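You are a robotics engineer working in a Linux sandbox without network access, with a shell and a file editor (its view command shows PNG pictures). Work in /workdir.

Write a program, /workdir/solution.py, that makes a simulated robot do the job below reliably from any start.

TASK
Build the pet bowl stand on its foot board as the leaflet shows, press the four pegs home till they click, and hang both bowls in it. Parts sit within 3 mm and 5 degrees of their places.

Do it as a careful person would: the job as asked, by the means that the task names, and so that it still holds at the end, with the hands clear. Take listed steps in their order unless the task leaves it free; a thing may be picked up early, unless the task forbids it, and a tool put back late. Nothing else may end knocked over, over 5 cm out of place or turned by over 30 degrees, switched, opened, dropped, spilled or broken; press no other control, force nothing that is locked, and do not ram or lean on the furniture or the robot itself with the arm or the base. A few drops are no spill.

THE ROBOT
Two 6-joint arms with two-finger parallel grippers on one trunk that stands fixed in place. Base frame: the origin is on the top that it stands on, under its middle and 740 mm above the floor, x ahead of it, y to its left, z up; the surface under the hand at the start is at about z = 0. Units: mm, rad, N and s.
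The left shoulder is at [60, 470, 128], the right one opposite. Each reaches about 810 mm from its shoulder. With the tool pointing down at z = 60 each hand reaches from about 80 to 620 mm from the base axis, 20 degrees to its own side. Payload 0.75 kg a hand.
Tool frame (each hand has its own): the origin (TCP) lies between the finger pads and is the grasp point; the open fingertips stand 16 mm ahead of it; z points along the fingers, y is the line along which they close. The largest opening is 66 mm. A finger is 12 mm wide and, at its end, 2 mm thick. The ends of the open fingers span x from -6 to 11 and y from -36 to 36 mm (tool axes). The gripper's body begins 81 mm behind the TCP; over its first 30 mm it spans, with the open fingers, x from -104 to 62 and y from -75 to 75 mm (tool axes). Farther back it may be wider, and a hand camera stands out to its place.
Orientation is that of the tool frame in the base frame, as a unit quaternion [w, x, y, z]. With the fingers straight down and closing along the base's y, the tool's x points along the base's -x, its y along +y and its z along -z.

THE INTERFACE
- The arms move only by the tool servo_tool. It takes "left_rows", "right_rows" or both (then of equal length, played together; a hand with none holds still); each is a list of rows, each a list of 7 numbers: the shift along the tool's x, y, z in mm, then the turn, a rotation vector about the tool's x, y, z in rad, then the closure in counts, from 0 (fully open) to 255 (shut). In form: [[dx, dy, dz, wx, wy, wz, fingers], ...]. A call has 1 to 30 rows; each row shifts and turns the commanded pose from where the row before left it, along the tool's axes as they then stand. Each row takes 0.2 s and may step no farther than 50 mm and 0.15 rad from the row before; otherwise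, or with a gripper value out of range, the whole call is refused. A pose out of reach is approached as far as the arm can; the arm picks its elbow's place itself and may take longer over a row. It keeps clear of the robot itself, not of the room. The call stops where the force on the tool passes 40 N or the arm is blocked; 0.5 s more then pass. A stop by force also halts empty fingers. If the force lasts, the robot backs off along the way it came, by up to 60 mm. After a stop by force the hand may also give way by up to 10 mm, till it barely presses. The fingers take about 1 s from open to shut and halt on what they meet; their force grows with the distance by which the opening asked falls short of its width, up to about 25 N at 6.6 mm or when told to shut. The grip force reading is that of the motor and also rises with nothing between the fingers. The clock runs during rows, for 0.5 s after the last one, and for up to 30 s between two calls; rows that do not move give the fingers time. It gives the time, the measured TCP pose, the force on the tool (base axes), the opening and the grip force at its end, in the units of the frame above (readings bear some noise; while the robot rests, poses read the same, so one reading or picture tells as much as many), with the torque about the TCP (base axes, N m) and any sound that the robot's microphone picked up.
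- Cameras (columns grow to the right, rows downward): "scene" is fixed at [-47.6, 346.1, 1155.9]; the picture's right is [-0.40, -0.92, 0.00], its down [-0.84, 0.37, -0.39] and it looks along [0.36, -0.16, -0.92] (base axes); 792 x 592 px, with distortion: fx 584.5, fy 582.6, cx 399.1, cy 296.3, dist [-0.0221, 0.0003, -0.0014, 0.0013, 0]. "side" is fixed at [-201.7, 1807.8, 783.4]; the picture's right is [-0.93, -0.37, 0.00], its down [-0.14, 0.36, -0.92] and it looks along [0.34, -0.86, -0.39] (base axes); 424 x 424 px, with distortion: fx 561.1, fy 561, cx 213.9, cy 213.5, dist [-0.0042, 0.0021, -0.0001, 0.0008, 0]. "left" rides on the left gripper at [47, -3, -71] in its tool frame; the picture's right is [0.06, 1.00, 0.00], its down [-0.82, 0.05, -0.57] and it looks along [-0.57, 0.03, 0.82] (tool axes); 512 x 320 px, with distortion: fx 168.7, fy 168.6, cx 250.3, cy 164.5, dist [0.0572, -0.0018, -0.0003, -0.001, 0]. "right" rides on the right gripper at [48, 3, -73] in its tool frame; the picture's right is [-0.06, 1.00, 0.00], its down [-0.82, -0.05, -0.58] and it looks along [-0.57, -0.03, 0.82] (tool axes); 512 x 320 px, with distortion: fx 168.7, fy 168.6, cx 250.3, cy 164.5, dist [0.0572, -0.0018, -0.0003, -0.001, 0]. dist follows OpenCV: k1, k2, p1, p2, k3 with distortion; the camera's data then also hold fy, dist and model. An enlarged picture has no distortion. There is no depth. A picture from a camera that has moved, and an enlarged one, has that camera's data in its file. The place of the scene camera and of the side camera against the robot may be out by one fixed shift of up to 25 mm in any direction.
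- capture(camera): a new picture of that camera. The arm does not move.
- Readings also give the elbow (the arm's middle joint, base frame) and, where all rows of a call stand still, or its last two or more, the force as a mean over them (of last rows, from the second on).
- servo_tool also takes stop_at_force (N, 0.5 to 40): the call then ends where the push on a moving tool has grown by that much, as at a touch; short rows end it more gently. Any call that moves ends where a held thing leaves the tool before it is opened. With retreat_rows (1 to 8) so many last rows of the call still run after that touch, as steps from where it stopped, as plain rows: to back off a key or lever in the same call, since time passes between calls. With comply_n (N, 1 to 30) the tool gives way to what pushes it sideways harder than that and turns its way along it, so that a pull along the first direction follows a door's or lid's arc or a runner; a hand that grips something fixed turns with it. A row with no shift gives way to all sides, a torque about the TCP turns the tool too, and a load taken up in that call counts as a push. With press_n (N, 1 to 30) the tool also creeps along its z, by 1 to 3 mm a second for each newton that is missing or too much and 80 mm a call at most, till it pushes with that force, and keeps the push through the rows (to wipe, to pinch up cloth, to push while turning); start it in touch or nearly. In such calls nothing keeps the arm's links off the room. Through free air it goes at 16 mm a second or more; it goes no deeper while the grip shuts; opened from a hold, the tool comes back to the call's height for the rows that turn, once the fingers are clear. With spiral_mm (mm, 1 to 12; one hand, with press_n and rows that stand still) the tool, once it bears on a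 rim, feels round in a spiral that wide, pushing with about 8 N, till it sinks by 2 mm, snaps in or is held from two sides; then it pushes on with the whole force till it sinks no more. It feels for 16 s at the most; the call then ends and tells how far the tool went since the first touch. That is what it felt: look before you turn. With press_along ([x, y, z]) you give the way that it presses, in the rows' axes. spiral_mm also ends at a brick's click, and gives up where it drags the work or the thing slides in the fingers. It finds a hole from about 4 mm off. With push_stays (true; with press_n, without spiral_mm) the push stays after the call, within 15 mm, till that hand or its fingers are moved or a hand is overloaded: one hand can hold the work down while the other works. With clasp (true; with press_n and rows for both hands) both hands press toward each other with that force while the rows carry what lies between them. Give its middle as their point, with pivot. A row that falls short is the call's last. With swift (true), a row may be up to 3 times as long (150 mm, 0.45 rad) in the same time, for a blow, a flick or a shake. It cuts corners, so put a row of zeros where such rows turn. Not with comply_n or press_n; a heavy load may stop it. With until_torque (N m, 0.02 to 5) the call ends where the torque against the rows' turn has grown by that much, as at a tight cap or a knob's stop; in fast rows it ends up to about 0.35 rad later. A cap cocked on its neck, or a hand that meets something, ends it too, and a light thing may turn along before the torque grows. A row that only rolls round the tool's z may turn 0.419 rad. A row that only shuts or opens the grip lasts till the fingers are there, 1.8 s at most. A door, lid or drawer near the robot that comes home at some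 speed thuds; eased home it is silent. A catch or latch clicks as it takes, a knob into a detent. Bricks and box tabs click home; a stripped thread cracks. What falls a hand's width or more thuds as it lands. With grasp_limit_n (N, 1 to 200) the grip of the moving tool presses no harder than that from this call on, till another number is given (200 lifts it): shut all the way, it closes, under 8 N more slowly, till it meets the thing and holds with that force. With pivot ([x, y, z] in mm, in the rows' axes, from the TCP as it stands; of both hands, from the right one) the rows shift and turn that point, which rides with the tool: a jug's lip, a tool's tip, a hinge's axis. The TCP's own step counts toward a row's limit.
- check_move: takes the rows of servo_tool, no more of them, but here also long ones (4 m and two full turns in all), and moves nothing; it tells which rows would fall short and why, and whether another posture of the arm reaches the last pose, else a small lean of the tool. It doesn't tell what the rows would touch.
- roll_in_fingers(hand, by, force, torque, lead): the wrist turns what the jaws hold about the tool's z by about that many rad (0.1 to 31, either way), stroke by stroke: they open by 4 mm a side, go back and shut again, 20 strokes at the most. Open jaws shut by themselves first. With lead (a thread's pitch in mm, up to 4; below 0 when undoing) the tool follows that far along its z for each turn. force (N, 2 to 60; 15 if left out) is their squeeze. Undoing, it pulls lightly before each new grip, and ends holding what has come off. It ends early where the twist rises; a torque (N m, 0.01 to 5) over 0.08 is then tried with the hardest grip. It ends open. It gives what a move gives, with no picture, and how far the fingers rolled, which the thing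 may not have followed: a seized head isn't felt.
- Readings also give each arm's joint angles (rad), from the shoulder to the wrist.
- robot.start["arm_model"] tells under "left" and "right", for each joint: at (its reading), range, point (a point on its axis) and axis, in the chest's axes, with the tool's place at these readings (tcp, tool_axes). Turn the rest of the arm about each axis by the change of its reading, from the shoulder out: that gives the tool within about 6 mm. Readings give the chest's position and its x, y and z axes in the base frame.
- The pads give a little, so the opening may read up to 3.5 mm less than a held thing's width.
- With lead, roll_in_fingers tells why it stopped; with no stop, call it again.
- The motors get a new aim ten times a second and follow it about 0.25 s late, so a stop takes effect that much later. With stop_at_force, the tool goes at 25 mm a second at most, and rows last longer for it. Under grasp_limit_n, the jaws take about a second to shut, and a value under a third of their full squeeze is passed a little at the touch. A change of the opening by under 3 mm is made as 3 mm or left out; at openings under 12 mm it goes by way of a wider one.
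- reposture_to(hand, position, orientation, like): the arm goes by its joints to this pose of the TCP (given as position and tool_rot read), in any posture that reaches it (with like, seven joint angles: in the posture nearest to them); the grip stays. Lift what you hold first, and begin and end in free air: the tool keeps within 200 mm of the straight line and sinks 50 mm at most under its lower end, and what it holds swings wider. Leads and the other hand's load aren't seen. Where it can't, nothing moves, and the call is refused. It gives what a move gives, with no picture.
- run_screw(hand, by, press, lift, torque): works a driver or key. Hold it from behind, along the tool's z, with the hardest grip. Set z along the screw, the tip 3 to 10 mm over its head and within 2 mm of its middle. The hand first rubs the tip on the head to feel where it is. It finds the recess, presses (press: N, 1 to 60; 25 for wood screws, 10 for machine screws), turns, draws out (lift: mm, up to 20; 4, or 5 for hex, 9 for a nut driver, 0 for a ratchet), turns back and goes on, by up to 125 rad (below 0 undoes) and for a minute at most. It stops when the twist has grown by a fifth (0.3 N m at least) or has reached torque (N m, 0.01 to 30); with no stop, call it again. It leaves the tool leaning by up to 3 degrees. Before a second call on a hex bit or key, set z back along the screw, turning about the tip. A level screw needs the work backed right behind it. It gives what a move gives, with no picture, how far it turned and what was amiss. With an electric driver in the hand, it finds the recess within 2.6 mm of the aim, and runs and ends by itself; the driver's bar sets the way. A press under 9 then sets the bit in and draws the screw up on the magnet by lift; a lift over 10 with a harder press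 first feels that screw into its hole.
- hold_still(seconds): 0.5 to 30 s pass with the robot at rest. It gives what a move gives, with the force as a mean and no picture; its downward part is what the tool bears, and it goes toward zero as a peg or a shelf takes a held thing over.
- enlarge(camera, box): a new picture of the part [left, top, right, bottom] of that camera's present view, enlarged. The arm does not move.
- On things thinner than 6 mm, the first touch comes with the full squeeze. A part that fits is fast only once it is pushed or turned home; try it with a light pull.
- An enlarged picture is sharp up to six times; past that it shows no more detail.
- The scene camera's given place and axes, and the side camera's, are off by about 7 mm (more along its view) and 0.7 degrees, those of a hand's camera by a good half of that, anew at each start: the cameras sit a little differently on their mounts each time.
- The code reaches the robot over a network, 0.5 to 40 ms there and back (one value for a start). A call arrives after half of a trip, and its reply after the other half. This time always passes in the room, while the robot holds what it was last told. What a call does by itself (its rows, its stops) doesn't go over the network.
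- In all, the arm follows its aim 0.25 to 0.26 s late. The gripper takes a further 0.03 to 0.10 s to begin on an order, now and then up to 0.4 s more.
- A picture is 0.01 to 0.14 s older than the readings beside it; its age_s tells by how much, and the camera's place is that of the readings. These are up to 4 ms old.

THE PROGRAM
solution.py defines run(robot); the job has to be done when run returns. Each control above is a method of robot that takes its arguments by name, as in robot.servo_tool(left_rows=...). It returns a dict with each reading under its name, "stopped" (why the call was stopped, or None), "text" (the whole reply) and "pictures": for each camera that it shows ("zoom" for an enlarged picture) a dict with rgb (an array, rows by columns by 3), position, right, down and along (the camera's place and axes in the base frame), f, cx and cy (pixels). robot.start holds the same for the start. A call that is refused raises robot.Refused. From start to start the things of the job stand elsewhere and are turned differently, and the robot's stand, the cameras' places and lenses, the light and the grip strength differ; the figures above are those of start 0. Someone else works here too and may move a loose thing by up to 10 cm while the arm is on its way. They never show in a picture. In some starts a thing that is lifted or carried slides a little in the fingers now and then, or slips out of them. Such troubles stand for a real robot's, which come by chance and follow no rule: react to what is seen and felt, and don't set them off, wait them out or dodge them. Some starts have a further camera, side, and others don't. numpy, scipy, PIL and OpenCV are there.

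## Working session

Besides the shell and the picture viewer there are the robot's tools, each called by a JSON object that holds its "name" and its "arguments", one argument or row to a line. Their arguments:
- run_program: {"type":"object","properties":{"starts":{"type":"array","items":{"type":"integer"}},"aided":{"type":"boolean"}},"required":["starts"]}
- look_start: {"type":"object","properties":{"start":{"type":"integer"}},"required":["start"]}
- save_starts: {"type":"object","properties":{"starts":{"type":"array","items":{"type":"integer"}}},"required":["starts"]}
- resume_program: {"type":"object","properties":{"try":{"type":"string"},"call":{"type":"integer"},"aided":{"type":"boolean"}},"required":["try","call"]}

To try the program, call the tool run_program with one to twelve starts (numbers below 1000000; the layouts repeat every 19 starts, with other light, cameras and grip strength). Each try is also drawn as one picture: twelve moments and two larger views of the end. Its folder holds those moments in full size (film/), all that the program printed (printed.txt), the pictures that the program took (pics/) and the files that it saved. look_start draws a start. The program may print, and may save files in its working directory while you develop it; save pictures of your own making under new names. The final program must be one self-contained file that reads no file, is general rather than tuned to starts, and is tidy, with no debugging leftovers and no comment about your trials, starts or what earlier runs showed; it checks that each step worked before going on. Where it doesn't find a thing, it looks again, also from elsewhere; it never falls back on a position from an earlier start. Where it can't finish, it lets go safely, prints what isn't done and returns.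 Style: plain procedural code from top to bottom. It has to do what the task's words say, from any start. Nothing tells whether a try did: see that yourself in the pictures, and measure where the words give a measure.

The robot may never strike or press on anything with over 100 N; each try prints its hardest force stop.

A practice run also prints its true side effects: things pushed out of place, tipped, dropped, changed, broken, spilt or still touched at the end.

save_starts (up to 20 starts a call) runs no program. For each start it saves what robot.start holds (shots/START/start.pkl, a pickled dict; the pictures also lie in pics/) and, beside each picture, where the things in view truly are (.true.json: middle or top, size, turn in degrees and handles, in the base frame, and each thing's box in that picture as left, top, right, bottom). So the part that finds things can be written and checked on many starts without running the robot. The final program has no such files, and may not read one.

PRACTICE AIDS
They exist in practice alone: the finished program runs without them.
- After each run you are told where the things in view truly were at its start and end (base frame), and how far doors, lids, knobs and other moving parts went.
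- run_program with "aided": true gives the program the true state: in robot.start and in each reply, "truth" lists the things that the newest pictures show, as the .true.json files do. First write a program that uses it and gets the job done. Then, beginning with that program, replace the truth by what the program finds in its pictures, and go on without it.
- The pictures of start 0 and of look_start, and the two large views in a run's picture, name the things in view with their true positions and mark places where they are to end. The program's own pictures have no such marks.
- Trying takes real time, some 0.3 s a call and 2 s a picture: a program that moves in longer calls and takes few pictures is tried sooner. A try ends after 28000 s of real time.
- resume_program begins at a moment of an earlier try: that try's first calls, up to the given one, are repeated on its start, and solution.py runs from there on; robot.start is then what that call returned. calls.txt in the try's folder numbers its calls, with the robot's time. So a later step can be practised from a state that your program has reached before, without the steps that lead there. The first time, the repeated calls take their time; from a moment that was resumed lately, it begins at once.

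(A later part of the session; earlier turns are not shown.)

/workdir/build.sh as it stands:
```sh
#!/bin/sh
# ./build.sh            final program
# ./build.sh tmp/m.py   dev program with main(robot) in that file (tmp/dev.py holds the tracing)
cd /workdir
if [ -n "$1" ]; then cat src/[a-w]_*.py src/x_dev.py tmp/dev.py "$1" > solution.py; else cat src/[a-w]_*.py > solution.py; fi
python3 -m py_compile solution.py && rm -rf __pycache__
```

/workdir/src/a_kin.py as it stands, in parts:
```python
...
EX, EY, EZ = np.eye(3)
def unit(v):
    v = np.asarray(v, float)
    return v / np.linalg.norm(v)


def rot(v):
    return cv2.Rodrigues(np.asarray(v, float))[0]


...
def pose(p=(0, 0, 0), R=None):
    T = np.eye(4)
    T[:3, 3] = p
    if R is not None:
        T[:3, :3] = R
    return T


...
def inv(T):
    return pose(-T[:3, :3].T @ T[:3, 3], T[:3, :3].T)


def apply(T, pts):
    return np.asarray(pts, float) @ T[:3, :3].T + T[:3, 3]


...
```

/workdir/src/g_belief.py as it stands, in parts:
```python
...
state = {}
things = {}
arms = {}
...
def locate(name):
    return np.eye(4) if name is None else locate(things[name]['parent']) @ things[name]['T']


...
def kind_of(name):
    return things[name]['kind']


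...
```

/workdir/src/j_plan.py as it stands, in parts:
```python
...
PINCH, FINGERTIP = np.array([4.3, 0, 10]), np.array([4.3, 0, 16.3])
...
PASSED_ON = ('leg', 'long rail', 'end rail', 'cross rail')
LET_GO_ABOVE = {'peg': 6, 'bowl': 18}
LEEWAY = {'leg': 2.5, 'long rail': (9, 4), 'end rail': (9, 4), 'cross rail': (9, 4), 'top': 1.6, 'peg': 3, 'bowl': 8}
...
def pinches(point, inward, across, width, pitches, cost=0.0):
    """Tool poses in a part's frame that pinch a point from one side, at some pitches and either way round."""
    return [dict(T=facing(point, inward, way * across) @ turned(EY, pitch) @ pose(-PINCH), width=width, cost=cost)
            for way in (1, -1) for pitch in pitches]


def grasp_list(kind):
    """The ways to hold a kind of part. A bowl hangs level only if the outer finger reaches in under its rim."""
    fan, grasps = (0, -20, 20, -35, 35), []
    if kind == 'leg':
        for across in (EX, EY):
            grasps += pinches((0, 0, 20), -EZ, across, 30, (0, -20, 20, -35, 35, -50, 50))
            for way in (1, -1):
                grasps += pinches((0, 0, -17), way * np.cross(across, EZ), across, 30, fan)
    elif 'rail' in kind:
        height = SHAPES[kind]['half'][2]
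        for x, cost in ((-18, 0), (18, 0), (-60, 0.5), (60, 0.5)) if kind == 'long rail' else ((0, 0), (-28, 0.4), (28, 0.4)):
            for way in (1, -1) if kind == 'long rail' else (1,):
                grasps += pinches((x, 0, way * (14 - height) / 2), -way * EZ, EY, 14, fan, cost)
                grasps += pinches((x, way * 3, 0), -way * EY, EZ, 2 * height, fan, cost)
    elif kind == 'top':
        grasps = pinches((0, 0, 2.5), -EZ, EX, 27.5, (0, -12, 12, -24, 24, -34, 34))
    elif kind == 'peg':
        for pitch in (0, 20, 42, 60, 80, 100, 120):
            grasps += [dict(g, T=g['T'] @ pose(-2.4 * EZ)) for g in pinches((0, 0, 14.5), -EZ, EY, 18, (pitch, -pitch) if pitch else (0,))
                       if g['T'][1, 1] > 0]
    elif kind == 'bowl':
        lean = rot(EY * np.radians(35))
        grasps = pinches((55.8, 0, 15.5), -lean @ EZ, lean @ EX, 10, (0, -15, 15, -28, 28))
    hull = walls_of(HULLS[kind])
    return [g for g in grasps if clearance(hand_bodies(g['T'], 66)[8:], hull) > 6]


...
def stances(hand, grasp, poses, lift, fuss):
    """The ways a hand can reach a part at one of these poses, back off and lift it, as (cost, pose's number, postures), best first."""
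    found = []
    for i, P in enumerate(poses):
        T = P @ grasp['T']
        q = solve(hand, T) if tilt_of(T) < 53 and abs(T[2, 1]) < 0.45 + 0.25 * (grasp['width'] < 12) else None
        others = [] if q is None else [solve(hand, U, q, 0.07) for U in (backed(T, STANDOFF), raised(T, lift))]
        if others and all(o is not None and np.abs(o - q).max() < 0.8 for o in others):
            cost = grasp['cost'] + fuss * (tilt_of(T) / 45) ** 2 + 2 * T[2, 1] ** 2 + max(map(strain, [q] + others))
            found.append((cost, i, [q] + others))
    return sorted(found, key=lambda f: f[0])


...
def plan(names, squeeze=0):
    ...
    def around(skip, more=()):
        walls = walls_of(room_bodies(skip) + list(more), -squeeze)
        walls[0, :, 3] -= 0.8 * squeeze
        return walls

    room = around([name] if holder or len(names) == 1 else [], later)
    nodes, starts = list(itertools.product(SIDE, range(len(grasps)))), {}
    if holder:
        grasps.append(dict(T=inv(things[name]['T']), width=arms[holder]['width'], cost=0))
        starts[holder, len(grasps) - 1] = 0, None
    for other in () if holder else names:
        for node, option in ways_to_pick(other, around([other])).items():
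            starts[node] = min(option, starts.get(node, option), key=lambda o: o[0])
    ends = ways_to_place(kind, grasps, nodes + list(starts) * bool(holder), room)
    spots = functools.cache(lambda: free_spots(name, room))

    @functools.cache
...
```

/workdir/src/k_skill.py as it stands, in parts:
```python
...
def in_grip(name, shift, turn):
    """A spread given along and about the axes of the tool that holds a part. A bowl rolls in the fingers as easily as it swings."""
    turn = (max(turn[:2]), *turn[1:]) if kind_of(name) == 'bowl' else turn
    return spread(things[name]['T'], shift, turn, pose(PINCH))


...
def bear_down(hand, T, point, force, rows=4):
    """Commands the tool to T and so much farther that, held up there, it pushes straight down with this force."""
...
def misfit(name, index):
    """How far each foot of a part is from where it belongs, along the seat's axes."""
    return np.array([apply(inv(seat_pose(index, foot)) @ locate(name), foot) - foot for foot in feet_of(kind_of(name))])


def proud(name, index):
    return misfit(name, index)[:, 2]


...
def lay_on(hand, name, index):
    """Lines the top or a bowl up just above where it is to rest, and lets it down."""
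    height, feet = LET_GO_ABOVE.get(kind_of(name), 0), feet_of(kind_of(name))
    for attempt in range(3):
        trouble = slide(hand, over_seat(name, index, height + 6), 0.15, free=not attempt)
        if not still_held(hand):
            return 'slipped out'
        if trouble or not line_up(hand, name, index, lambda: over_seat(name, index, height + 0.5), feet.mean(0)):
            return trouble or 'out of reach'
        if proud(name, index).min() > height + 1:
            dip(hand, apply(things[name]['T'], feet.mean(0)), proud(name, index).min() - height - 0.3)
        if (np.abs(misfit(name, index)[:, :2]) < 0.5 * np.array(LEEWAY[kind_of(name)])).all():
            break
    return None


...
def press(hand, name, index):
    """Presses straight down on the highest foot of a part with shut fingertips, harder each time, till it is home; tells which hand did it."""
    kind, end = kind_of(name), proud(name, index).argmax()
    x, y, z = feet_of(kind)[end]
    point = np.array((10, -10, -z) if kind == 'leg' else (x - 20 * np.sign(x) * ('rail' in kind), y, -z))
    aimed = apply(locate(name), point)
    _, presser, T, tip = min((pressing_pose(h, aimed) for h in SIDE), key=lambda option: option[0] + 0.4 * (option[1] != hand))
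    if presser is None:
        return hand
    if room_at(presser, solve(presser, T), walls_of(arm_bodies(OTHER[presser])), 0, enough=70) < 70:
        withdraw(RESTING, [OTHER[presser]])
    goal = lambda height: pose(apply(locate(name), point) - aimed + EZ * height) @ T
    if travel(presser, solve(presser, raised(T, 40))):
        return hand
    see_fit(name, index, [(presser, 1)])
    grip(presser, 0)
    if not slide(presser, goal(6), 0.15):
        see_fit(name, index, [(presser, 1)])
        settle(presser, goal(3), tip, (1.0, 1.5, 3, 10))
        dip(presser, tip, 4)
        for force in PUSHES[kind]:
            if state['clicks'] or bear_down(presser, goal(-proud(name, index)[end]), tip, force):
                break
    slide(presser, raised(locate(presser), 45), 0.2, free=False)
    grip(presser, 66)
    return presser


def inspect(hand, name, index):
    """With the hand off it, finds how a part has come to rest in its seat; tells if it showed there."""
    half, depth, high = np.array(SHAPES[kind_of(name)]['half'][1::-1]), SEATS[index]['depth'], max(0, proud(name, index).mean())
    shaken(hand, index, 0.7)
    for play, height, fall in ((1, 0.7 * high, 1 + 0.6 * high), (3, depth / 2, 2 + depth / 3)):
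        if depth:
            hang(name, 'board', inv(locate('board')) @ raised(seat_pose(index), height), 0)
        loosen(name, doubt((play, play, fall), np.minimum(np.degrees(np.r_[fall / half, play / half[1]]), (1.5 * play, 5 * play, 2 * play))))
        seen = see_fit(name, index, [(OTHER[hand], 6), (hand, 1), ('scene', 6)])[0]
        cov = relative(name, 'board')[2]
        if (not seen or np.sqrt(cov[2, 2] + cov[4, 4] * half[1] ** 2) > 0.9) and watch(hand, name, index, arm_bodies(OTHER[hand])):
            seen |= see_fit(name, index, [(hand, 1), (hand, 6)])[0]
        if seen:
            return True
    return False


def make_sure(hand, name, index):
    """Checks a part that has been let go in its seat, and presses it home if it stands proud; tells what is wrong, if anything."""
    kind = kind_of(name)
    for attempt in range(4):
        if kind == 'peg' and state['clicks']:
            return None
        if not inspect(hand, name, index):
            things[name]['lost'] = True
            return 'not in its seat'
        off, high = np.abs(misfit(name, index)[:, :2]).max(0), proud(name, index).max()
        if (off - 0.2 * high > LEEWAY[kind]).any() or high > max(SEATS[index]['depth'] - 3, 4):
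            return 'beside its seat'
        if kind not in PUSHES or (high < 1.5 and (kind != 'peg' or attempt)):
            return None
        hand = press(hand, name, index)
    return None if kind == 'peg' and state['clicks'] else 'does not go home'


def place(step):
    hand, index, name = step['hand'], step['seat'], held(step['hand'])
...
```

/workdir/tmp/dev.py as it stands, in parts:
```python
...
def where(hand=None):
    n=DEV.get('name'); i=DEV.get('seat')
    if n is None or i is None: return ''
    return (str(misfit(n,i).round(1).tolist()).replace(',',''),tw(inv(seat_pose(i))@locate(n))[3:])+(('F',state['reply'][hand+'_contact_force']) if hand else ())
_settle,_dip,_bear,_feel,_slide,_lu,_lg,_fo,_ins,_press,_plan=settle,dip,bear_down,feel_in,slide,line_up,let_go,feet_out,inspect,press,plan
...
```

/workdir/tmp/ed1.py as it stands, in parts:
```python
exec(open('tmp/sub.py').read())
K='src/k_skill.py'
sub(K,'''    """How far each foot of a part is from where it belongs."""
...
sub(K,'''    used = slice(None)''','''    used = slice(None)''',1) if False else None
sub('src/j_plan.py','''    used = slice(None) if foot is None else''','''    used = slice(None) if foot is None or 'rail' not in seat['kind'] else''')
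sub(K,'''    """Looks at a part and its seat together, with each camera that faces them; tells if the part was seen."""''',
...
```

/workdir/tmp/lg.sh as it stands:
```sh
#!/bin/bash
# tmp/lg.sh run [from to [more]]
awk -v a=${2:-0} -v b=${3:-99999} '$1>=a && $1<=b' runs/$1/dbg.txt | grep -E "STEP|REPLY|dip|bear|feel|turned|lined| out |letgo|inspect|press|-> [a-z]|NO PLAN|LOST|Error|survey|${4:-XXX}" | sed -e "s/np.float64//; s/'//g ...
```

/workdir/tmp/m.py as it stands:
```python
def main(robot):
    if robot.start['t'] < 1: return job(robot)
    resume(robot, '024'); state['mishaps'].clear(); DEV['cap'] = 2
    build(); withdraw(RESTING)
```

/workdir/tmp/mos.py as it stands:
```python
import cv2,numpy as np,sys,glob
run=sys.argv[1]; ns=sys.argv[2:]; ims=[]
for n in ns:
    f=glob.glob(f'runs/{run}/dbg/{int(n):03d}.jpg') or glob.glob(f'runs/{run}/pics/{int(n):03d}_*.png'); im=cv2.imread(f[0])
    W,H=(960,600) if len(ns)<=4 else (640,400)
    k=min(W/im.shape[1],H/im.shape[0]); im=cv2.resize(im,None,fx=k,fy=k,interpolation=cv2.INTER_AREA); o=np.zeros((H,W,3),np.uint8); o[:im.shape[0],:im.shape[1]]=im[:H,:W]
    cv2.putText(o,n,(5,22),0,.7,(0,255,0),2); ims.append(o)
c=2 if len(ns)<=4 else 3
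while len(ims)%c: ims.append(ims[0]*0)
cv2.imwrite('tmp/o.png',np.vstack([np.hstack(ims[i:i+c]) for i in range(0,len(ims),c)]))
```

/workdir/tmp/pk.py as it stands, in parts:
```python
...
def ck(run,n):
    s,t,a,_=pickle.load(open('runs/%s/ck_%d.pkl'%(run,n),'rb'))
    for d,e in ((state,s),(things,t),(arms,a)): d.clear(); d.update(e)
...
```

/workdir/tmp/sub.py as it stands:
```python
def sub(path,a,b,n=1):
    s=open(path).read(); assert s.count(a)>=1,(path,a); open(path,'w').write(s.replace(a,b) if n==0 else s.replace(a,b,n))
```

```bash
cd /workdir && cat > tmp/e.py <<'E'
from sub import sub
sub('src/k_skill.py','''A bowl rolls in the fingers as easily as it swings."""
    turn = (max(turn[:2]), *turn[1:]) if kind_of(name) == 'bowl' else turn
''','''What is held by a curved edge rolls as easily as it swings."""
    turn = (max(turn[:2]), *turn[1:]) if kind_of(name) in ('top', 'bowl') else turn
''')
sub('src/k_skill.py',"< 0.5 * np.array(LEEWAY[kind_of(name)])).all()","< 0.7 * LEEWAY[kind_of(name)]).all()")
sub('src/k_skill.py',"if state['clicks'] or bear_down(presser, goal(-proud(name, index)[end]), tip, force):","if bear_down(presser, goal(-proud(name, index)[end]), tip, force) or state['clicks']:")
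sub('src/k_skill.py',"""    for play, height, fall in ((1, 0.7 * high, 1 + 0.6 * high), (3, depth / 2, 2 + depth / 3)):
""","""    likely = (2, 2, 4) if kind_of(name) == 'bowl' else (1, 0.7 * high, 1 + 0.6 * high)
    for play, height, fall in (likely, (likely[0] + 2, depth / 2, 2 + depth / 3)):
""")
sub('src/k_skill.py',"""        if kind == 'peg' and state['clicks']:
            return None
        if not inspect""","""        if not inspect""")
sub('src/k_skill.py',"""        hand = press(hand, name, index)
    return None if kind == 'peg' and state['clicks'] else 'does not go home'
""","""        hand = press(hand, name, index)
        if kind == 'peg' and state['clicks']:
            return None
    return 'does not go home'
""")
sub('tmp/dev.py',"    return (str(misfit(n,i).round(1).tolist())","    return (str(misfit(n,i)[::3 if 'bowl' in n else 1].round(1).tolist())")
E
PYTHONPATH=tmp python3 tmp/e.py; ./build.sh tmp/m.py; ONLY=bo timeout 500 python3 tmp/sim.py 9 0 2 2>&1 | tail -20
```

```text
9 |bo L35 >L35 |bo L35 >L35 3s
0 |bo L35 >L35 |bo R35(14s) put(14s) |bo L35 >L35 30s
2 |bo R35 >R35 |bo R35 >R35 3s
```

```bash
cd /workdir && (ONLY=bo nohup python3 tmp/sim.py 1 3 4 5 6 7 8 10 11 12 13 14 15 16 17 18 > tmp/bo.txt 2>&1 &) ; sleep 1; echo started
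```

```text
started
```

{"name": "resume_program", "arguments": {
  "try": "024_start9",
  "call": 613
}}

```text
start 9: the program ran to its end; ended at 1040 s after 283 calls; force stops 0; side effects: stand bowl1 is still touched; picture: runs/028_start9/film.png
truly, at the start (base frame, mm): foot board middle [169.0, 216.0, 12.0], turned 15.0 degrees; stand leg middle [177.0, -307.0, 15.0], turned -151.0 degrees; stand leg middle [263.0, -301.0, 15.0], turned -170.0 degrees; stand leg middle [312.0, -254.0, 15.0], turned -170.0 degrees; stand leg middle [369.0, -286.0, 15.0], turned -178.0 degrees; long rail middle [407.0, 188.0, 14.0], turned -89.0 degrees; end rail middle [402.0, 565.0, 14.0], turned -175.0 degrees; long rail middle [448.0, 189.0, 14.0], turned -89.0 degrees; end rail middle [382.0, 646.0, 14.0], turned 146.0 degrees; narrow cross rail middle [515.0, -256.0, 10.0], turned 162.0 degrees; two-hole stand top middle [350.0, 448.0, 7.0], turned -1.0 degrees; steel pet bowl middle [171.0, -85.0, 20.0], turned -111.0 degrees; steel pet bowl middle [410.0, -116.0, 20.0], turned -89.0 degrees; dark peg middle [500.0, 253.0, 25.0], turned -93.0 degrees; dark peg middle [498.0, 209.0, 25.0], turned -93.0 degrees; dark peg middle [380.0, -7.0, 7.0], turned 144.0 degrees
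truly, at the end (base frame, mm): foot board middle [169.0, 216.0, 12.0], turned 15.0 degrees; stand leg middle [12.0, 243.0, 61.0], turned -75.0 degrees; stand leg middle [293.0, 317.0, 61.0], turned -165.0 degrees; stand leg middle [326.0, 189.0, 61.0], turned 105.0 degrees; stand leg middle [46.0, 115.0, 61.0], turned 15.0 degrees; long rail middle [186.0, 152.0, 100.0], turned 15.0 degrees; end rail middle [309.0, 253.0, 100.0], turned 105.0 degrees; long rail middle [152.0, 280.0, 100.0], turned -165.0 degrees; end rail middle [29.0, 179.0, 100.0], turned -75.0 degrees; narrow cross rail middle [169.0, 216.0, 104.0], turned -75.0 degrees; two-hole stand top middle [169.0, 216.0, 121.0], turned -165.0 degrees; steel pet bowl middle [171.0, -85.0, 20.0], turned -111.0 degrees; steel pet bowl middle [223.0, 581.0, 207.0], turned 51.0 degrees; dark peg middle [46.0, 115.0, 119.0], turned -108.0 degrees; dark peg middle [293.0, 317.0, 119.0], turned 27.0 degrees; dark peg middle [326.0, 189.0, 119.0], turned -147.0 degrees
resume (np.float64(0.7100000000000171), '/workdir/runs/024_start9/ck_613.pkl')
no plan bowl
no plan bowl
no plan bowl
seated 14 cpu 136 wall 1227
```

```bash
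cd /workdir && cat tmp/bo.txt; tmp/lg.sh 028_start9 613 2000 "obs.*bowl|slid " | cut -c1-170
```

```text
1 |bo R35 >R35 |bo R35 >R35 3s
3 |bo R35 >R35 |bo R35 >R35 3s
4 |bo R35 >R35 |bo R35 >R35 2s
5 |bo R35 >R35 |bo L38 >L38 3s
6 |bo R35 >R35 |bo R35 >R35 3s
7 |bo L35 >L35 |bo L35 >L35 2s
8 |bo R35 >R35 |bo L35 >L35 2s
10 |bo R35 >R35 |bo R35 >R35 3s
11 |bo R35 >R35 |bo R35 >R35 3s
12 |bo R35 >R35 |bo L35 >L35 3s
13 |bo R35 >R35 |bo R35 >R35 3s
14 |bo R35 >R35 |bo L38 >L38 6s
15 |bo R35 >R35 |bo R35 >R35 2s
16 |bo R35 >R35 |bo L35 >L35 2s
17 |bo R35 >R35 |bo R35 >R35 3s
18 |bo R35 >R35 |bo R35 >R35 3s
613 651 STEP pick left peg 1 46 [(left, 0)] 0.0 cpu 0
624 667 STEP place left 14 44.3 [(left, 13)] 0.0 cpu 0
639 683 lined 0 tilt 1 [[0.0 -0.2 32.9]] [-0.2 0.9 -0.3]
640 684 dip 7.4 [[0.4 -0.5 25.1]] [ 0.8 2. -0.2] F [-1.1, 2.1, 1.2]
642 684 out [0] 0 [[0.8 0.3 25.5]] [ 1.7 1.5 -0.2]
643 686 slid [[0.1 -0.5 18.6]] [-0.4 -0.1 -0.3] F [4.8, -2.3, 6.7]
645 686 out [0] 0 [[0.7 1.2 17.9]] [ 0.5 -0.6 -0.2]
646 688 slid [[0.6 -0.9 11.3]] [-0.2 -0.1 -0.2] F [-1.2, 1.5, 12.9]
648 688 out [0] 0 [[0.3 -0.1 11.4]] [-0.8 0.4 -0.1]
649 690 slid [[-0.1 -1.2 8.2]] [-0.6 -0.3 -0.2] F [-2.4, 3.1, 15.8]
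651 690 out [0] 0 [[0.9 0.7 7.8]] [ 1.5 -1.5 -0.1]
651 690 letgo [[0.9 0.7 7.8]] [ 1.5 -1.5 -0.1] F [-2.4, 3.1, 15.8]
657 694 inspect True [[-0.0 0.1 9.0]] [ 0.1 -1.2 0. ] sd [0.6 0.8 0.5 1.2 1. 2. ]
664 702 dip 4.0 [[0.0 0.3 8.9]] [ 0.1 -1.2 0.1] F [-3.7, 3.0, 1.4]
665 702 REPLY servo_tool [heard: snap]
665 703 bear 10 None short [-0.4 0.3 0.4] tilt 0 F [5.6, -2.9, 19.8]
667 707 pressed left
667 707 STEP pick left peg 2 46 [(left, 0)] -0.0 cpu 0
677 722 STEP place left 11 44.3 [(left, 13)] -0.0 cpu 0
694 738 lined 0 tilt 1 [[-0.0 0.5 33.8]] [-0.5 0.2 -0.3]
695 740 dip 8.3 [[-0.8 0.7 24.2]] [ 0.9 -0.1 -0.2] F [1.2, 1.7, 1.0]
697 740 out [0] 0 [[-0.6 0.6 24.3]] [ 1.3 0. -0.2]
698 742 slid [[-0.4 -0.5 19.0]] [-0.2 0.1 -0.3] F [-0.6, -7.8, 4.3]
700 742 out [0] 0 [[-0.4 -0.6 19.1]] [ 0.1 0.2 -0.3]
701 744 slid [[0.4 -0.8 12.4]] [-0.2 0.1 0. ] F [0.1, -1.3, 7.6]
703 744 out [0] 0 [[0.3 -0.2 12.4]] [0.2 0.2 0. ]
704 745 slid [[0.2 -0.7 9.7]] [-0. 0.2 -0. ] F [-0.8, -0.7, 14.1]
706 745 out [0] 0 [[0.2 -0.4 9.9]] [0.3 0.3 0. ]
707 746 slid [[0.4 -1.6 7.5]] [-0.2 -0. 0. ] F [0.3, -1.4, 15.1]
709 746 out [0] 0 [[0.2 -1.0 7.4]] [ 0.6 0.2 -0. ]
709 746 letgo [[0.2 -1.0 7.4]] [ 0.6 0.2 -0. ] F [0.3, -1.4, 15.1]
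715 751 inspect True [[0.3 -0.2 7.4]] [0.4 0.2 0.1] sd [0.7 0.7 0.4 1. 1.3 2. ]
722 758 dip 4.0 [[0.4 -0.2 7.3]] [ 0.4 0.2 -0. ] F [-0.4, 3.4, 5.7]
723 758 REPLY servo_tool [heard: snap]
723 760 bear 10 None short [ 0.7 -0.2 -0.5] tilt 0 F [-0.4, -3.4, 22.9]
725 763 pressed left
725 763 STEP pick left peg 4 46 [(left, 3)] 1.6 cpu 2
736 781 obs left bowl 2 True 0.95 [-0.5 -0.1 -1.1 0.2 0.2 -0.1] prior [0.7 0.5 0.7 0.2 0.2 1. ]
736 781 STEP place left 12 44.3 [(left, 13)] 1.4 cpu 0
753 802 lined 0 tilt 42 [[-0.2 -0.1 34.6]] [-0.8 0.8 -1.1]
754 803 dip 9.1 [[-0.6 0.0 25.9]] [ 0.6 -1.3 -1.1] F [3.4, 4.0, -0.4]
758 803 out [0] 0 [[-1.1 -0.2 23.7]] [ 0.7 -0.8 -1.2]
759 805 slid [[0.2 -0.7 16.1]] [-0. -0.3 -0.1] F [-2.4, -0.3, 6.5]
761 805 out [0] 0 [[-0.2 -0.6 15.6]] [ 0.2 0.7 -0. ]
762 807 slid [[-0.3 -1.4 8.9]] [-0.3 0. -0.4] F [-0.9, 0.3, 7.1]
764 807 out [0] 0 [[0.1 -1.3 8.5]] [-0.4 -0.4 -0.4]
765 809 slid [[0.2 -1.7 7.3]] [-0.4 -0.2 -0.2] F [-4.1, 0.4, 12.2]
767 809 out [0] 0 [[0.4 -1.6 7.1]] [-0.4 -0.4 -0.2]
768 810 slid [[0.4 -1.7 6.6]] [-0.5 -0.3 -0.2] F [-4.5, 2.3, 15.7]
770 810 out [0] 0 [[0.7 -1.7 6.3]] [-0.6 -0.7 -0.2]
770 810 letgo [[0.7 -1.7 6.3]] [-0.6 -0.7 -0.2] F [-4.5, 2.3, 15.7]
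779 818 inspect True [[-0.1 -0.6 9.4]] [-0.2 -0.3 0.3] sd [0.4 0.4 0.6 0.9 1.7 2. ]
786 828 dip 4.0 [[-0.0 -0.6 9.4]] [-0.1 -0.5 0.3] F [1.9, 3.2, 7.0]
787 828 REPLY servo_tool [heard: snap]
787 829 bear 10 None short [-0.6 0.1 0.4] tilt 0 F [0.5, -4.8, 25.1]
789 833 pressed left
789 833 STEP pick left peg 3 36 [(left, 9), (left, 3)] 2.9 cpu 3
792 846 obs left bowl 2 True 0.76 [-0.3 -0.1 -0.3 0.1 -0. -0.1] prior [0.5 0.3 0.9 0.2 0.2 1. ]
794 848 obs left bowl 2 False 0.67 [ 0.3 0.1 -0.2 -0. 0.1 0.1] prior [0.4 0.3 0.7 0.2 0.2 1. ]
800 853 obs left bowl 2 True 0.85 [ 0.8 -0.1 -0. 0.1 0. 0.1] prior [0.6 0.5 0.8 0.2 0.2 1. ]
800 853 STEP put down left 44.3 [(left, 13), (left, 3)] 2.5 cpu 3
804 863 dip 3.6 
804 863 letgo
808 867 STEP pick left peg 3 46 [(left, 3)] 1.6 cpu 1
817 877 STEP place left 13 44.3 [(left, 13)] 1.4 cpu 0
833 892 lined 0 tilt 41 [[-0.6 -0.4 33.6]] [-0.6 1.1 0.8]
834 894 dip 8.1 [[-0.6 0.0 24.9]] [0.6 1.5 1. ] F [-1.2, 1.3, -0.1]
836 894 out [0] 0 [[-0.7 0.2 25.4]] [0.8 1.3 1. ]
837 895 slid [[-0.6 -1.1 19.9]] [-0.6 0. 0. ] F [2.6, -8.4, 2.5]
839 895 out [0] 0 [[-0.6 -1.0 19.6]] [-0.4 -0.2 0. ]
840 897 slid [[0.1 -0.2 12.6]] [-0.2 -0.2 0.3] F [-2.2, 3.6, 6.2]
842 897 out [0] 0 [[0.1 -0.1 12.7]] [-0.1 -0.1 0.3]
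843 899 slid [[0.9 -0.0 9.8]] [-0.3 -0.5 0.1] F [-0.9, -1.8, 13.4]
845 899 out [0] 0 [[0.3 -0.4 9.8]] [-0.6 0.1 0.1]
846 900 slid [[0.3 -0.5 9.6]] [-0.5 -0.2 -0. ] F [-1.7, 0.5, 11.1]
848 900 out [0] 0 [[0.5 -0.4 9.7]] [-0.4 -0.3 -0. ]
848 900 letgo [[0.5 -0.4 9.7]] [-0.4 -0.3 -0. ] F [-1.7, 0.5, 11.1]
854 904 inspect True [[-0.0 -0.2 9.8]] [-0.5 -0.1 -0.2] sd [0.5 0.5 0.4 1. 0.7 2. ]
861 913 dip 4.0 [[0.0 -0.1 9.7]] [-0.5 -0.2 -0.3] F [-4.1, 5.1, 4.7]
862 913 REPLY servo_tool [heard: snap]
862 915 bear 10 None short [-0.5 -0.4 -0.6] tilt 0 F [1.1, 0.1, 17.2]
864 918 pressed left
864 918 STEP pick left bowl 2 38 [(left, 5)] -0.0 cpu 1
867 926 obs left bowl 2 True 0.99 [ 0.4 -1.5 -2.1 -0. 0.3 -0.1] prior [0.8 0.9 0.8 0.2 0.2 1. ]
869 927 obs left bowl 2 True 0.97 [ 0.6 -0.4 -0.2 -0.1 0.1 0. ] prior [0.4 0.4 0.4 0.2 0.2 1. ]
871 929 obs left bowl 2 True 0.91 [-0.1 -0.2 -0.4 -0.1 0. 0. ] prior [0.3 0.3 0.3 0.2 0.2 1. ]
874 932 obs left bowl 2 True 0.80 [ -0.8 2.2 -13.9 3.7 9.1 0.1] prior [1.9 2.7 2.6 2.4 2.2 1.9]
874 932 NO PLAN bowl
883 975 obs scene bowl 1 True 1.00 [-0. 0.2 0. -0. 0.1 -0. ] prior [0.2 0.2 0.3 0.1 0.1 1. ]
883 975 survey . -> . cpu 1.1
883 975 NO PLAN bowl
889 975 obs scene bowl 1 True 1.00 [-0. 0.1 0. -0. 0.1 -0. ] prior [0.1 0.2 0.3 0.1 0.1 1. ]
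889 975 survey . -> . cpu 1.0
889 975 NO PLAN bowl
895 975 obs scene bowl 1 True 1.00 [-0. 0.1 0. -0. 0.1 -0. ] prior [0.1 0.1 0.3 0.1 0.1 1. ]
895 975 survey . -> . cpu 0.9
```

```bash
cd /workdir && python3 tmp/mos.py 028_start9 869 871 874; tmp/lg.sh 028_start9 864 875 "grip|settle" | cut -c1-170; cat > tmp/t.py <<'E'
exec(open('tmp/pk.py').read())
ck('028_start9',874)
print(things['bowl 2']['T'], arms['left']['width']); X=things['bowl 2']['T']
print(locate('left'),locate('bowl 2'))
d=unit(np.cross(X[:3,2],EX)); 
for s in (1,-1): print('rim outer in tool',apply(X,EZ*20.5)+s*63.5*d,'inner',apply(X,EZ*20.5)+s*54.3*d)
E
python3 tmp/t.py
```

```text
864 918 grip left 66 -> 66.1 
864 918 pressed left
864 918 STEP pick left bowl 2 38 [(left, 5)] -0.0 cpu 1
871 929 settle True 0 [ 0.7 -0.5 -1.2 -0.1 -0. 0.4] -> [ 0.7 -0.5 -1.2 -0.1 -0. 0.4]
872 930 grip left 0 -> 8.7 
874 932 NO PLAN bowl
[[ 0.5   0.87  0.02  5.74]
 [ 0.61 -0.37  0.7  27.88]
 [ 0.62 -0.34 -0.71 67.01]
 [ 0.    0.    0.    1.  ]] 8.0
[[  0.5    0.71   0.49 347.38]
 [  0.87  -0.41  -0.28 -82.81]
 [  0.     0.57  -0.82  90.9 ]
 [  0.     0.     0.     1.  ]] [[   0.99    0.      0.16  403.17]
 [   0.01    1.     -0.07 -108.16]
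 [  -0.16    0.07    0.98   51.58]
 [   0.      0.      0.      1.  ]]
rim outer in tool [ 6.2 -2.7  7.7] inner [ 6.2   3.83 14.19]
rim outer in tool [ 6.2  87.36 97.25] inner [ 6.2  80.84 90.76]
```

View /workdir/tmp/o.png

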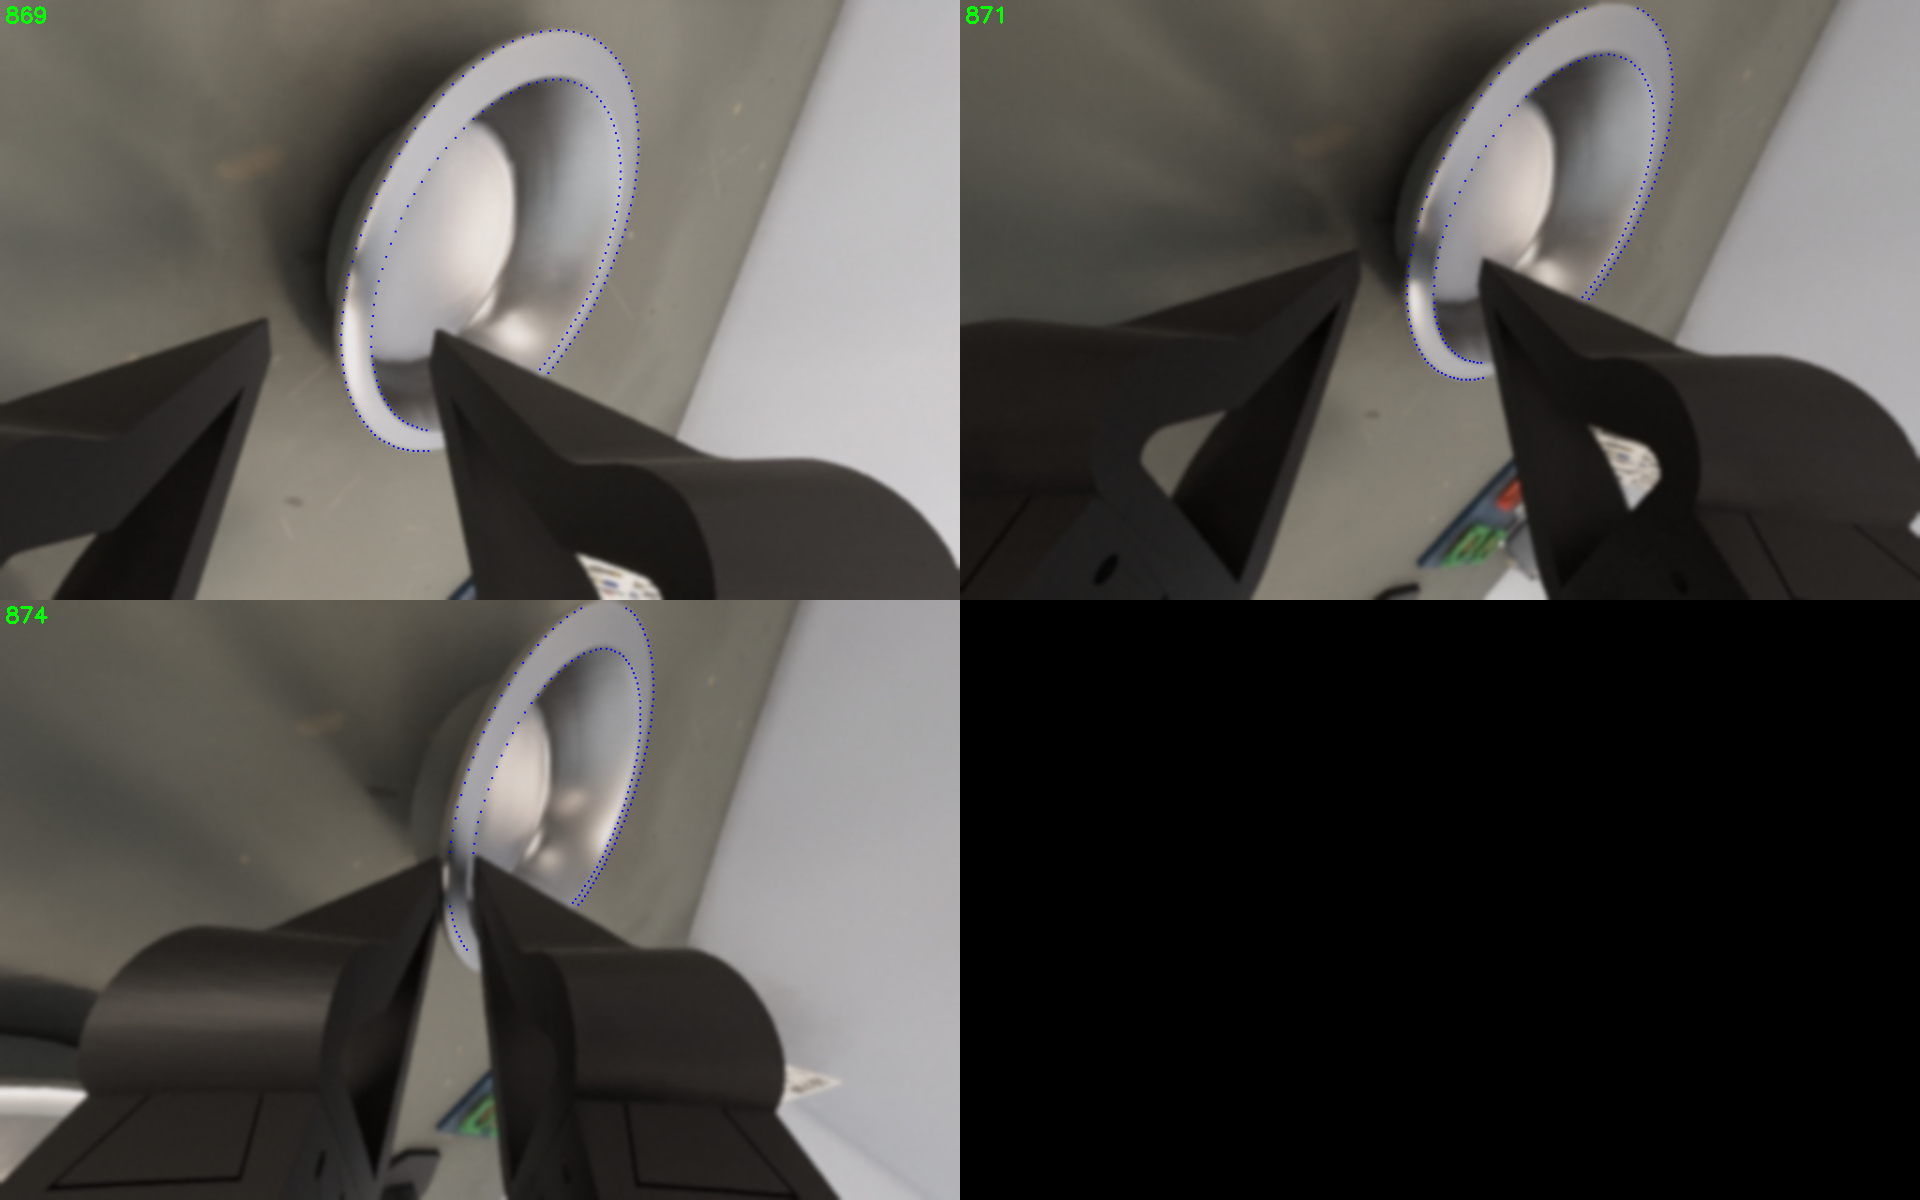

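```bash
cd /workdir && cat > tmp/e.py <<'E'
from sub import sub
sub('src/j_plan.py','''        lean = rot(EY * np.radians(35))
        grasps = pinches((55.8, 0, 15.5), -lean @ EZ, lean @ EX, 10, (0, -15, 15, -28, 28))
''','''        lean = rot(EY * np.radians(31))
        grasps = [dict(g, roll=0.75) for g in pinches((50.7, 0, 6.1), -lean @ EZ, lean @ EX, 10, (0, -14, 14, -26, 26))]
''')
sub('src/j_plan.py',"abs(T[2, 1]) < 0.45 + 0.25 * (grasp['width'] < 12) else None","abs(T[2, 1]) < grasp['roll'] else None")
sub('src/j_plan.py',"@ pose(-PINCH), width=width, cost=cost)","@ pose(-PINCH), width=width, cost=cost, roll=0.45)")
sub('src/j_plan.py',"grasps.append(dict(T=inv(things[name]['T']), width","grasps.append(dict(grasps[0], T=inv(things[name]['T']), width")
sub('src/j_plan.py',"LET_GO_ABOVE = {'peg': 6, 'bowl': 18}","LET_GO_ABOVE = {'peg': 10, 'bowl': 27}")
sub('src/j_plan.py',"A bowl hangs level only if the outer finger reaches in under its rim.","A bowl hangs level only if the outer fingertip reaches its wall under the rim.")
E
PYTHONPATH=tmp python3 tmp/e.py; sed -i "s/'024')/'024','028')/" tmp/m.py; ./build.sh tmp/m.py; ONLY=bo timeout 500 python3 tmp/sim.py 9 0 2 14 2>&1 | tail -20; grep -n "^86[0-9]" runs/028_start9/calls.txt | cut -c1-150; tail -1 runs/028_start9/calls.txt | cut -c1-150
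```

```text
9 |bo L31 >L31 |bo L31 >L31 2s
0 |bo L31 >L31 |bo R31(12s) put(13s) |bo L31 >L31 27s
2 |bo R31 >R31 |bo R31 >R31 3s
14 |bo R31 >R31 |bo L31 >L31 2s
860:860 911.9 s servo_tool
861:861 913.2 s servo_tool
862:862 914.7 s servo_tool
863:863 916.9 s servo_tool
864:864 918.4 s servo_tool
865:865 922.9 s servo_tool
866:866 925.6 s servo_tool
867:867 925.7 s enlarge
868:868 927.2 s servo_tool
869:869 927.3 s enlarge
896 1040.0 s servo_tool
```

{"name": "resume_program", "arguments": {
  "try": "028_start9",
  "call": 864
}}

```text
start 9: the program ran to its end; ended at 1014 s after 84 calls; force stops 0; side effects: none; picture: runs/029_start9/film.png
truly, at the start (base frame, mm): foot board middle [169.0, 216.0, 12.0], turned 15.0 degrees; stand leg middle [177.0, -307.0, 15.0], turned -151.0 degrees; stand leg middle [263.0, -301.0, 15.0], turned -170.0 degrees; stand leg middle [312.0, -254.0, 15.0], turned -170.0 degrees; stand leg middle [369.0, -286.0, 15.0], turned -178.0 degrees; long rail middle [407.0, 188.0, 14.0], turned -89.0 degrees; end rail middle [402.0, 565.0, 14.0], turned -175.0 degrees; long rail middle [448.0, 189.0, 14.0], turned -89.0 degrees; end rail middle [382.0, 646.0, 14.0], turned 146.0 degrees; narrow cross rail middle [515.0, -256.0, 10.0], turned 162.0 degrees; two-hole stand top middle [350.0, 448.0, 7.0], turned -1.0 degrees; steel pet bowl middle [171.0, -85.0, 20.0], turned -111.0 degrees; steel pet bowl middle [410.0, -116.0, 20.0], turned -89.0 degrees; dark peg middle [500.0, 253.0, 25.0], turned -93.0 degrees; dark peg middle [498.0, 209.0, 25.0], turned -93.0 degrees; dark peg middle [380.0, -7.0, 7.0], turned 144.0 degrees
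truly, at the end (base frame, mm): foot board middle [169.0, 216.0, 12.0], turned 15.0 degrees; stand leg middle [12.0, 243.0, 60.0], turned -75.0 degrees; stand leg middle [293.0, 316.0, 60.0], turned -165.0 degrees; stand leg middle [326.0, 189.0, 60.0], turned 105.0 degrees; stand leg middle [46.0, 115.0, 60.0], turned 15.0 degrees; long rail middle [186.0, 152.0, 100.0], turned 15.0 degrees; end rail middle [309.0, 253.0, 100.0], turned 105.0 degrees; long rail middle [152.0, 280.0, 100.0], turned -165.0 degrees; end rail middle [29.0, 179.0, 100.0], turned -75.0 degrees; narrow cross rail middle [169.0, 216.0, 104.0], turned -75.0 degrees; two-hole stand top middle [169.0, 215.0, 121.0], turned -165.0 degrees; steel pet bowl middle [238.0, 231.0, 111.0], turned -49.0 degrees; steel pet bowl middle [103.0, 197.0, 111.0], turned -57.0 degrees; dark peg middle [46.0, 115.0, 119.0], turned -108.0 degrees; dark peg middle [293.0, 316.0, 119.0], turned 27.0 degrees; dark peg middle [326.0, 189.0, 119.0], turned -148.0 degrees
resume (np.float64(0.4000000000000057), '/workdir/runs/028_start9/ck_864.pkl')
seated 16 cpu 7 wall 657
```

```bash
cd /workdir && tmp/lg.sh 029_start9 864 2000 "obs.*bowl|slid |grip|settle" | cut -c1-200
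```

```text
864 918 STEP pick left bowl 2 38 [(left, 5)] -0.1 cpu 1
867 926 obs left bowl 2 True 0.95 [ 0.7 -1.5 -2. 0. 0.2 -0.1] prior [0.8 0.8 0.8 0.2 0.2 1. ]
869 928 obs left bowl 2 True 0.97 [ 0.3 -0.4 -0.4 -0. 0.1 -0. ] prior [0.4 0.4 0.4 0.2 0.2 1. ]
871 929 obs left bowl 2 True 0.90 [ 0.2 -0.1 -0.3 -0.1 0. 0. ] prior [0.3 0.3 0.3 0.2 0.2 1. ]
872 930 settle True 1 [ 0.6 -0.5 -1.3 -0.1 -0. -0.1] -> [ 0.7 0.8 -0.8 0.1 0. 0.1]
873 932 grip left 0 -> 7.2 
875 933 obs left bowl 2 False 0.53 [-1.9 -1.8 2. -1.4 -1.6 -0.8] prior [1.6 2.3 2.5 2.4 2.2 1.8]
875 933 obs left bowl 2 False 0.53 [-2. -1.8 2. -1.3 -1.6 -0.2] prior [ 6.1 9. 12.5 11. 11.8 6.5]
875 933 STEP place left 15 24.5 [(left, 10)] -0.8 cpu 0
877 938 obs left bowl 2 True 0.84 [ 0.1 -2.1 0.3 -0.2 -1.7 -0.3] prior [1.5 3.1 3.3 3.1 2.9 2.1]
879 944 obs left bowl 2 True 0.80 [-0.2 -0.1 0.3 -0.2 -0. -0.1] prior [0.6 0.2 0.5 0.3 0.4 1.3]
880 944 obs scene bowl 2 True 0.69 [-1.4 0.2 0.6 0.1 0.1 -0. ] prior [0.6 0.3 0.5 0.3 0.3 1.3]
881 944 obs right bowl 2 True 0.79 [-0.2 -0. 0.6 0.4 0.1 0. ] prior [0.3 0.3 0.4 0.3 0.2 1.3]
883 946 obs right bowl 2 True 0.94 [-0.8 0.9 -0.2 0.5 -0.1 0.1] prior [0.4 0.4 0.4 0.2 0.2 1.3]
884 946 obs left bowl 2 True 0.75 [0.1 0.2 0.1 0.1 0. 0. ] prior [0.2 0.1 0.1 0.2 0.2 1.3]
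885 946 obs scene bowl 2 True 0.90 [-0.3 -0.2 -0.2 0.2 -0.1 0. ] prior [0.2 0.2 0.2 0.2 0.2 1.3]
885 946 settle True 0 [ 0.3 0.4 -1.1 -0.8 0.3 -0.1] -> [ 0.3 0.4 -1.1 -0.8 0.3 -0.1]
886 946 obs right bowl 2 True 0.93 [-0.3 0.4 -0.2 0.3 -0. 0. ] prior [0.1 0.1 0.1 0.1 0.1 1.3]
887 946 obs left bowl 2 True 0.70 [0.2 0.1 0.1 0.1 0. 0. ] prior [0.1 0.1 0.1 0.1 0.1 1.3]
887 946 settle True 0 [ 0.4 0.4 -1.1 -0.9 0.2 -0.1] -> [ 0.4 0.4 -1.1 -0.9 0.2 -0.1]
887 946 lined -0.0 tilt 29 [[-0.6 -0.2 32.0] [-0.7 -0.4 32.3] [-0.6 -0.5 32.2] [-0.4 -0.4 32.0]] [0.1 0.1 0.1]
888 948 dip 4.6 [[-0.6 -0.0 26.9] [-1.0 -0.4 27.3] [-0.6 -0.7 25.8] [-0.2 -0.4 25.5]] [ 0.9 -0.5 0.3] F [-0.8, 0.2, 2.0]
888 948 letgo [[-0.6 -0.0 26.9] [-1.0 -0.4 27.3] [-0.6 -0.7 25.8] [-0.2 -0.4 25.5]] [ 0.9 -0.5 0.3] F [-0.8, 0.2, 2.0]
890 950 grip left 24.5 -> 24.3 
892 952 obs right bowl 2 False 0.00 [-0.7 1.2 -5.6 0.3 -1. -2.6] prior [2.1 2.1 4. 3. 3.6 1.8]
893 952 obs left bowl 2 False 0.00 [ 4.6 -3.1 -5.8 1. 0.5 7.6] prior [2.1 2.1 4. 3. 3.6 1.8]
894 952 obs scene bowl 2 False 0.00 [ 1.4 -1.7 -9. 1.6 -3.7 -3.6] prior [2.1 2.1 4. 3. 3.6 1.8]
896 955 obs left bowl 2 False 0.00 [ 3.7 -4. -6. 0.8 -0. 6.3] prior [2. 2.1 4. 3. 3.6 1.8]
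897 955 obs left bowl 2 True 0.99 [ 2. -2.2 -1.8 0.1 -0.1 0. ] prior [2. 2.1 4. 3. 3.6 1.8]
897 955 inspect True [[2.2 -2.2 0.2] [2.1 -2.3 0.2] [2.2 -2.4 -0.0] [2.3 -2.3 -0.1]] [ 0.1 -0.1 0.1] sd [0.4 0.6 0.3 0.3 0.3 1.8]
897 955 STEP pick left bowl 1 38 [(left, 0)] -0.1 cpu 0
900 964 obs left bowl 1 True 0.99 [-0.8 -0.5 -1. -0. 0.2 -0. ] prior [0.8 0.8 0.8 0.2 0.2 1. ]
902 965 obs left bowl 1 True 0.98 [-0.4 -0. -0.2 0. 0.3 0. ] prior [0.4 0.4 0.4 0.2 0.2 1. ]
904 967 obs left bowl 1 True 0.97 [ 0. -0. -0.1 0.1 0.3 0. ] prior [0.3 0.3 0.3 0.2 0.2 1. ]
905 968 settle True 1 [ 0.3 -0.1 -2.5 0.1 0.1 0.1] -> [ 0.6 0.7 -0.4 0. -0. 0.1]
906 969 grip left 0 -> 6.5 
908 971 obs left bowl 1 True 0.70 [ 1. -1.3 -1. -0.9 1.7 0.1] prior [2.3 1.6 2.5 2.2 2.4 1.8]
908 971 STEP place left 16 34.5 [(left, 10)] -0.6 cpu 0
910 974 obs left bowl 1 True 0.78 [-0.4 1.4 0.9 0.4 0.2 -0. ] prior [1.9 1.1 2.3 2. 1.8 1.6]
912 979 obs left bowl 1 True 0.82 [-0. 0.2 -0. -0.1 -0. -0. ] prior [0.2 0.4 0.3 0.3 0.3 1.3]
913 979 obs scene bowl 1 True 0.72 [ 0.1 0.3 0.3 -0.1 0.1 0. ] prior [0.3 0.4 0.5 0.3 0.3 1.3]
914 979 obs right bowl 1 False 0.52 [ 0.2 -0. 1.3 0. 0. -0. ] prior [0.4 0.6 0.5 0.3 0.3 1.3]
916 982 obs right bowl 1 True 0.81 [ 0.4 0.8 0.9 0.2 -0.3 0.1] prior [0.4 0.5 0.5 0.3 0.3 1.3]
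917 982 obs left bowl 1 True 0.74 [-0. 0.1 0.2 0.1 -0.1 0. ] prior [0.1 0.2 0.2 0.2 0.2 1.3]
918 982 obs scene bowl 1 False 0.60 [-0.1 0.1 0.3 -0.1 0.1 -0. ] prior [0.2 0.2 0.3 0.2 0.2 1.3]
923 986 settle False 5 [ 0. 0.6 -2.2 -0.7 -0.6 -0.1] -> [ 0.5 -0.7 1.4 -0.5 -0.8 0. ]
924 986 obs right bowl 1 True 0.85 [ 0.2 0.4 -0.1 -0. -0. 0. ] prior [0.4 0.5 0.4 0.2 0.2 1.3]
925 986 obs left bowl 1 True 0.72 [-0. 0.1 0.1 0.1 -0.1 0. ] prior [0.1 0.2 0.1 0.1 0.1 1.3]
926 988 settle True 1 [ 0.4 -0.5 1.3 -0.5 -0.8 0. ] -> [ 0.4 0.2 0.6 -0.4 -0.8 0.2]
926 988 lined -0.0 tilt 30 [[-0.3 -0.4 30.1] [-0.2 -0.2 30.3] [-0.3 -0.1 30.7] [-0.5 -0.2 30.4]] [-0. 0.3 -0.2]
927 989 dip 2.8 [[-0.4 -0.6 26.8] [-0.3 -0.5 27.9] [-0.4 -0.3 28.3] [-0.5 -0.5 27.1]] [ 0.4 0.7 -0.1] F [-2.3, 3.8, -5.1]
927 989 letgo [[-0.4 -0.6 26.8] [-0.3 -0.5 27.9] [-0.4 -0.3 28.3] [-0.5 -0.5 27.1]] [ 0.4 0.7 -0.1] F [-2.3, 3.8, -5.1]
929 991 grip left 34.5 -> 34.6 
931 993 obs right bowl 1 True 0.84 [ 1.1 0.2 -2. 0.2 0.5 0. ] prior [2.1 2.1 4. 3. 3.6 1.8]
932 993 obs left bowl 1 True 0.80 [-0.3 -4.1 0.2 0.5 0.1 -0.1] prior [0.7 0.7 0.5 0.3 0.3 1.8]
933 993 obs scene bowl 1 False 0.62 [-0.2 0.5 -0.3 -0.2 -0. 0. ] prior [0.3 0.3 0.3 0.2 0.2 1.8]
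933 993 inspect True [[-0.1 -2.7 0.5] [-0.3 -2.9 1.6] [-0.1 -3.1 1.9] [0.1 -2.9 0.8]] [0.4 0.7 0.2] sd [0.6 0.4 0.3 0.2 0.2 1.8]
935 995 obs left bowl 1 True 0.86 [-0.1 0.3 -0.6 -0. 0.2 0. ] prior [0.5 0.4 0.3 0.3 0.3 1.8]
936 996 grip left 0 -> 0.0 
938 998 obs left bowl 1 False 0.63 [-0.1 0.1 -0.3 0.1 -0. 0. ] prior [0.4 0.3 0.3 0.2 0.2 1.8]
939 1000 settle True 1 [ 0.3 0.7 -4.8 0.2 -0.1 0.3] -> [ 0.8 -0.2 0.1 -0.7 -0.6 0.3]
940 1001 dip 4.0 [[-0.2 -2.6 0.3] [-0.4 -2.8 1.4] [-0.2 -3.1 1.8] [0.1 -2.8 0.7]] [0.3 0.7 0.2] F [-0.3, 1.9, 5.5]
941 1002 bear 4 None short [ 0.5 -0.3 -1.8] tilt 0 F [-1.2, 0.9, 20.3]
943 1006 grip left 66 -> 66.1 
943 1006 pressed left
944 1006 obs right bowl 1 True 0.87 [ 1.1 0.3 -1.9 0.2 0.4 0. ] prior [2.2 2.1 4. 3. 3.6 1.8]
945 1006 obs left bowl 1 True 0.88 [-0.8 -2.9 0.4 -0.3 0.3 -0.1] prior [0.6 0.7 0.4 0.4 0.3 1.8]
946 1006 obs scene bowl 1 True 0.75 [-0.4 -0.9 0.1 0.1 -0. -0. ] prior [0.3 0.3 0.3 0.3 0.2 1.8]
946 1006 inspect True [[-0.1 -2.3 0.4] [-0.1 -2.2 1.0] [-0.1 -2.2 1.5] [-0.2 -2.2 0.9]] [ 0. 0.5 -0. ] sd [0.8 0.7 0.3 0.2 0.2 1.8]
```

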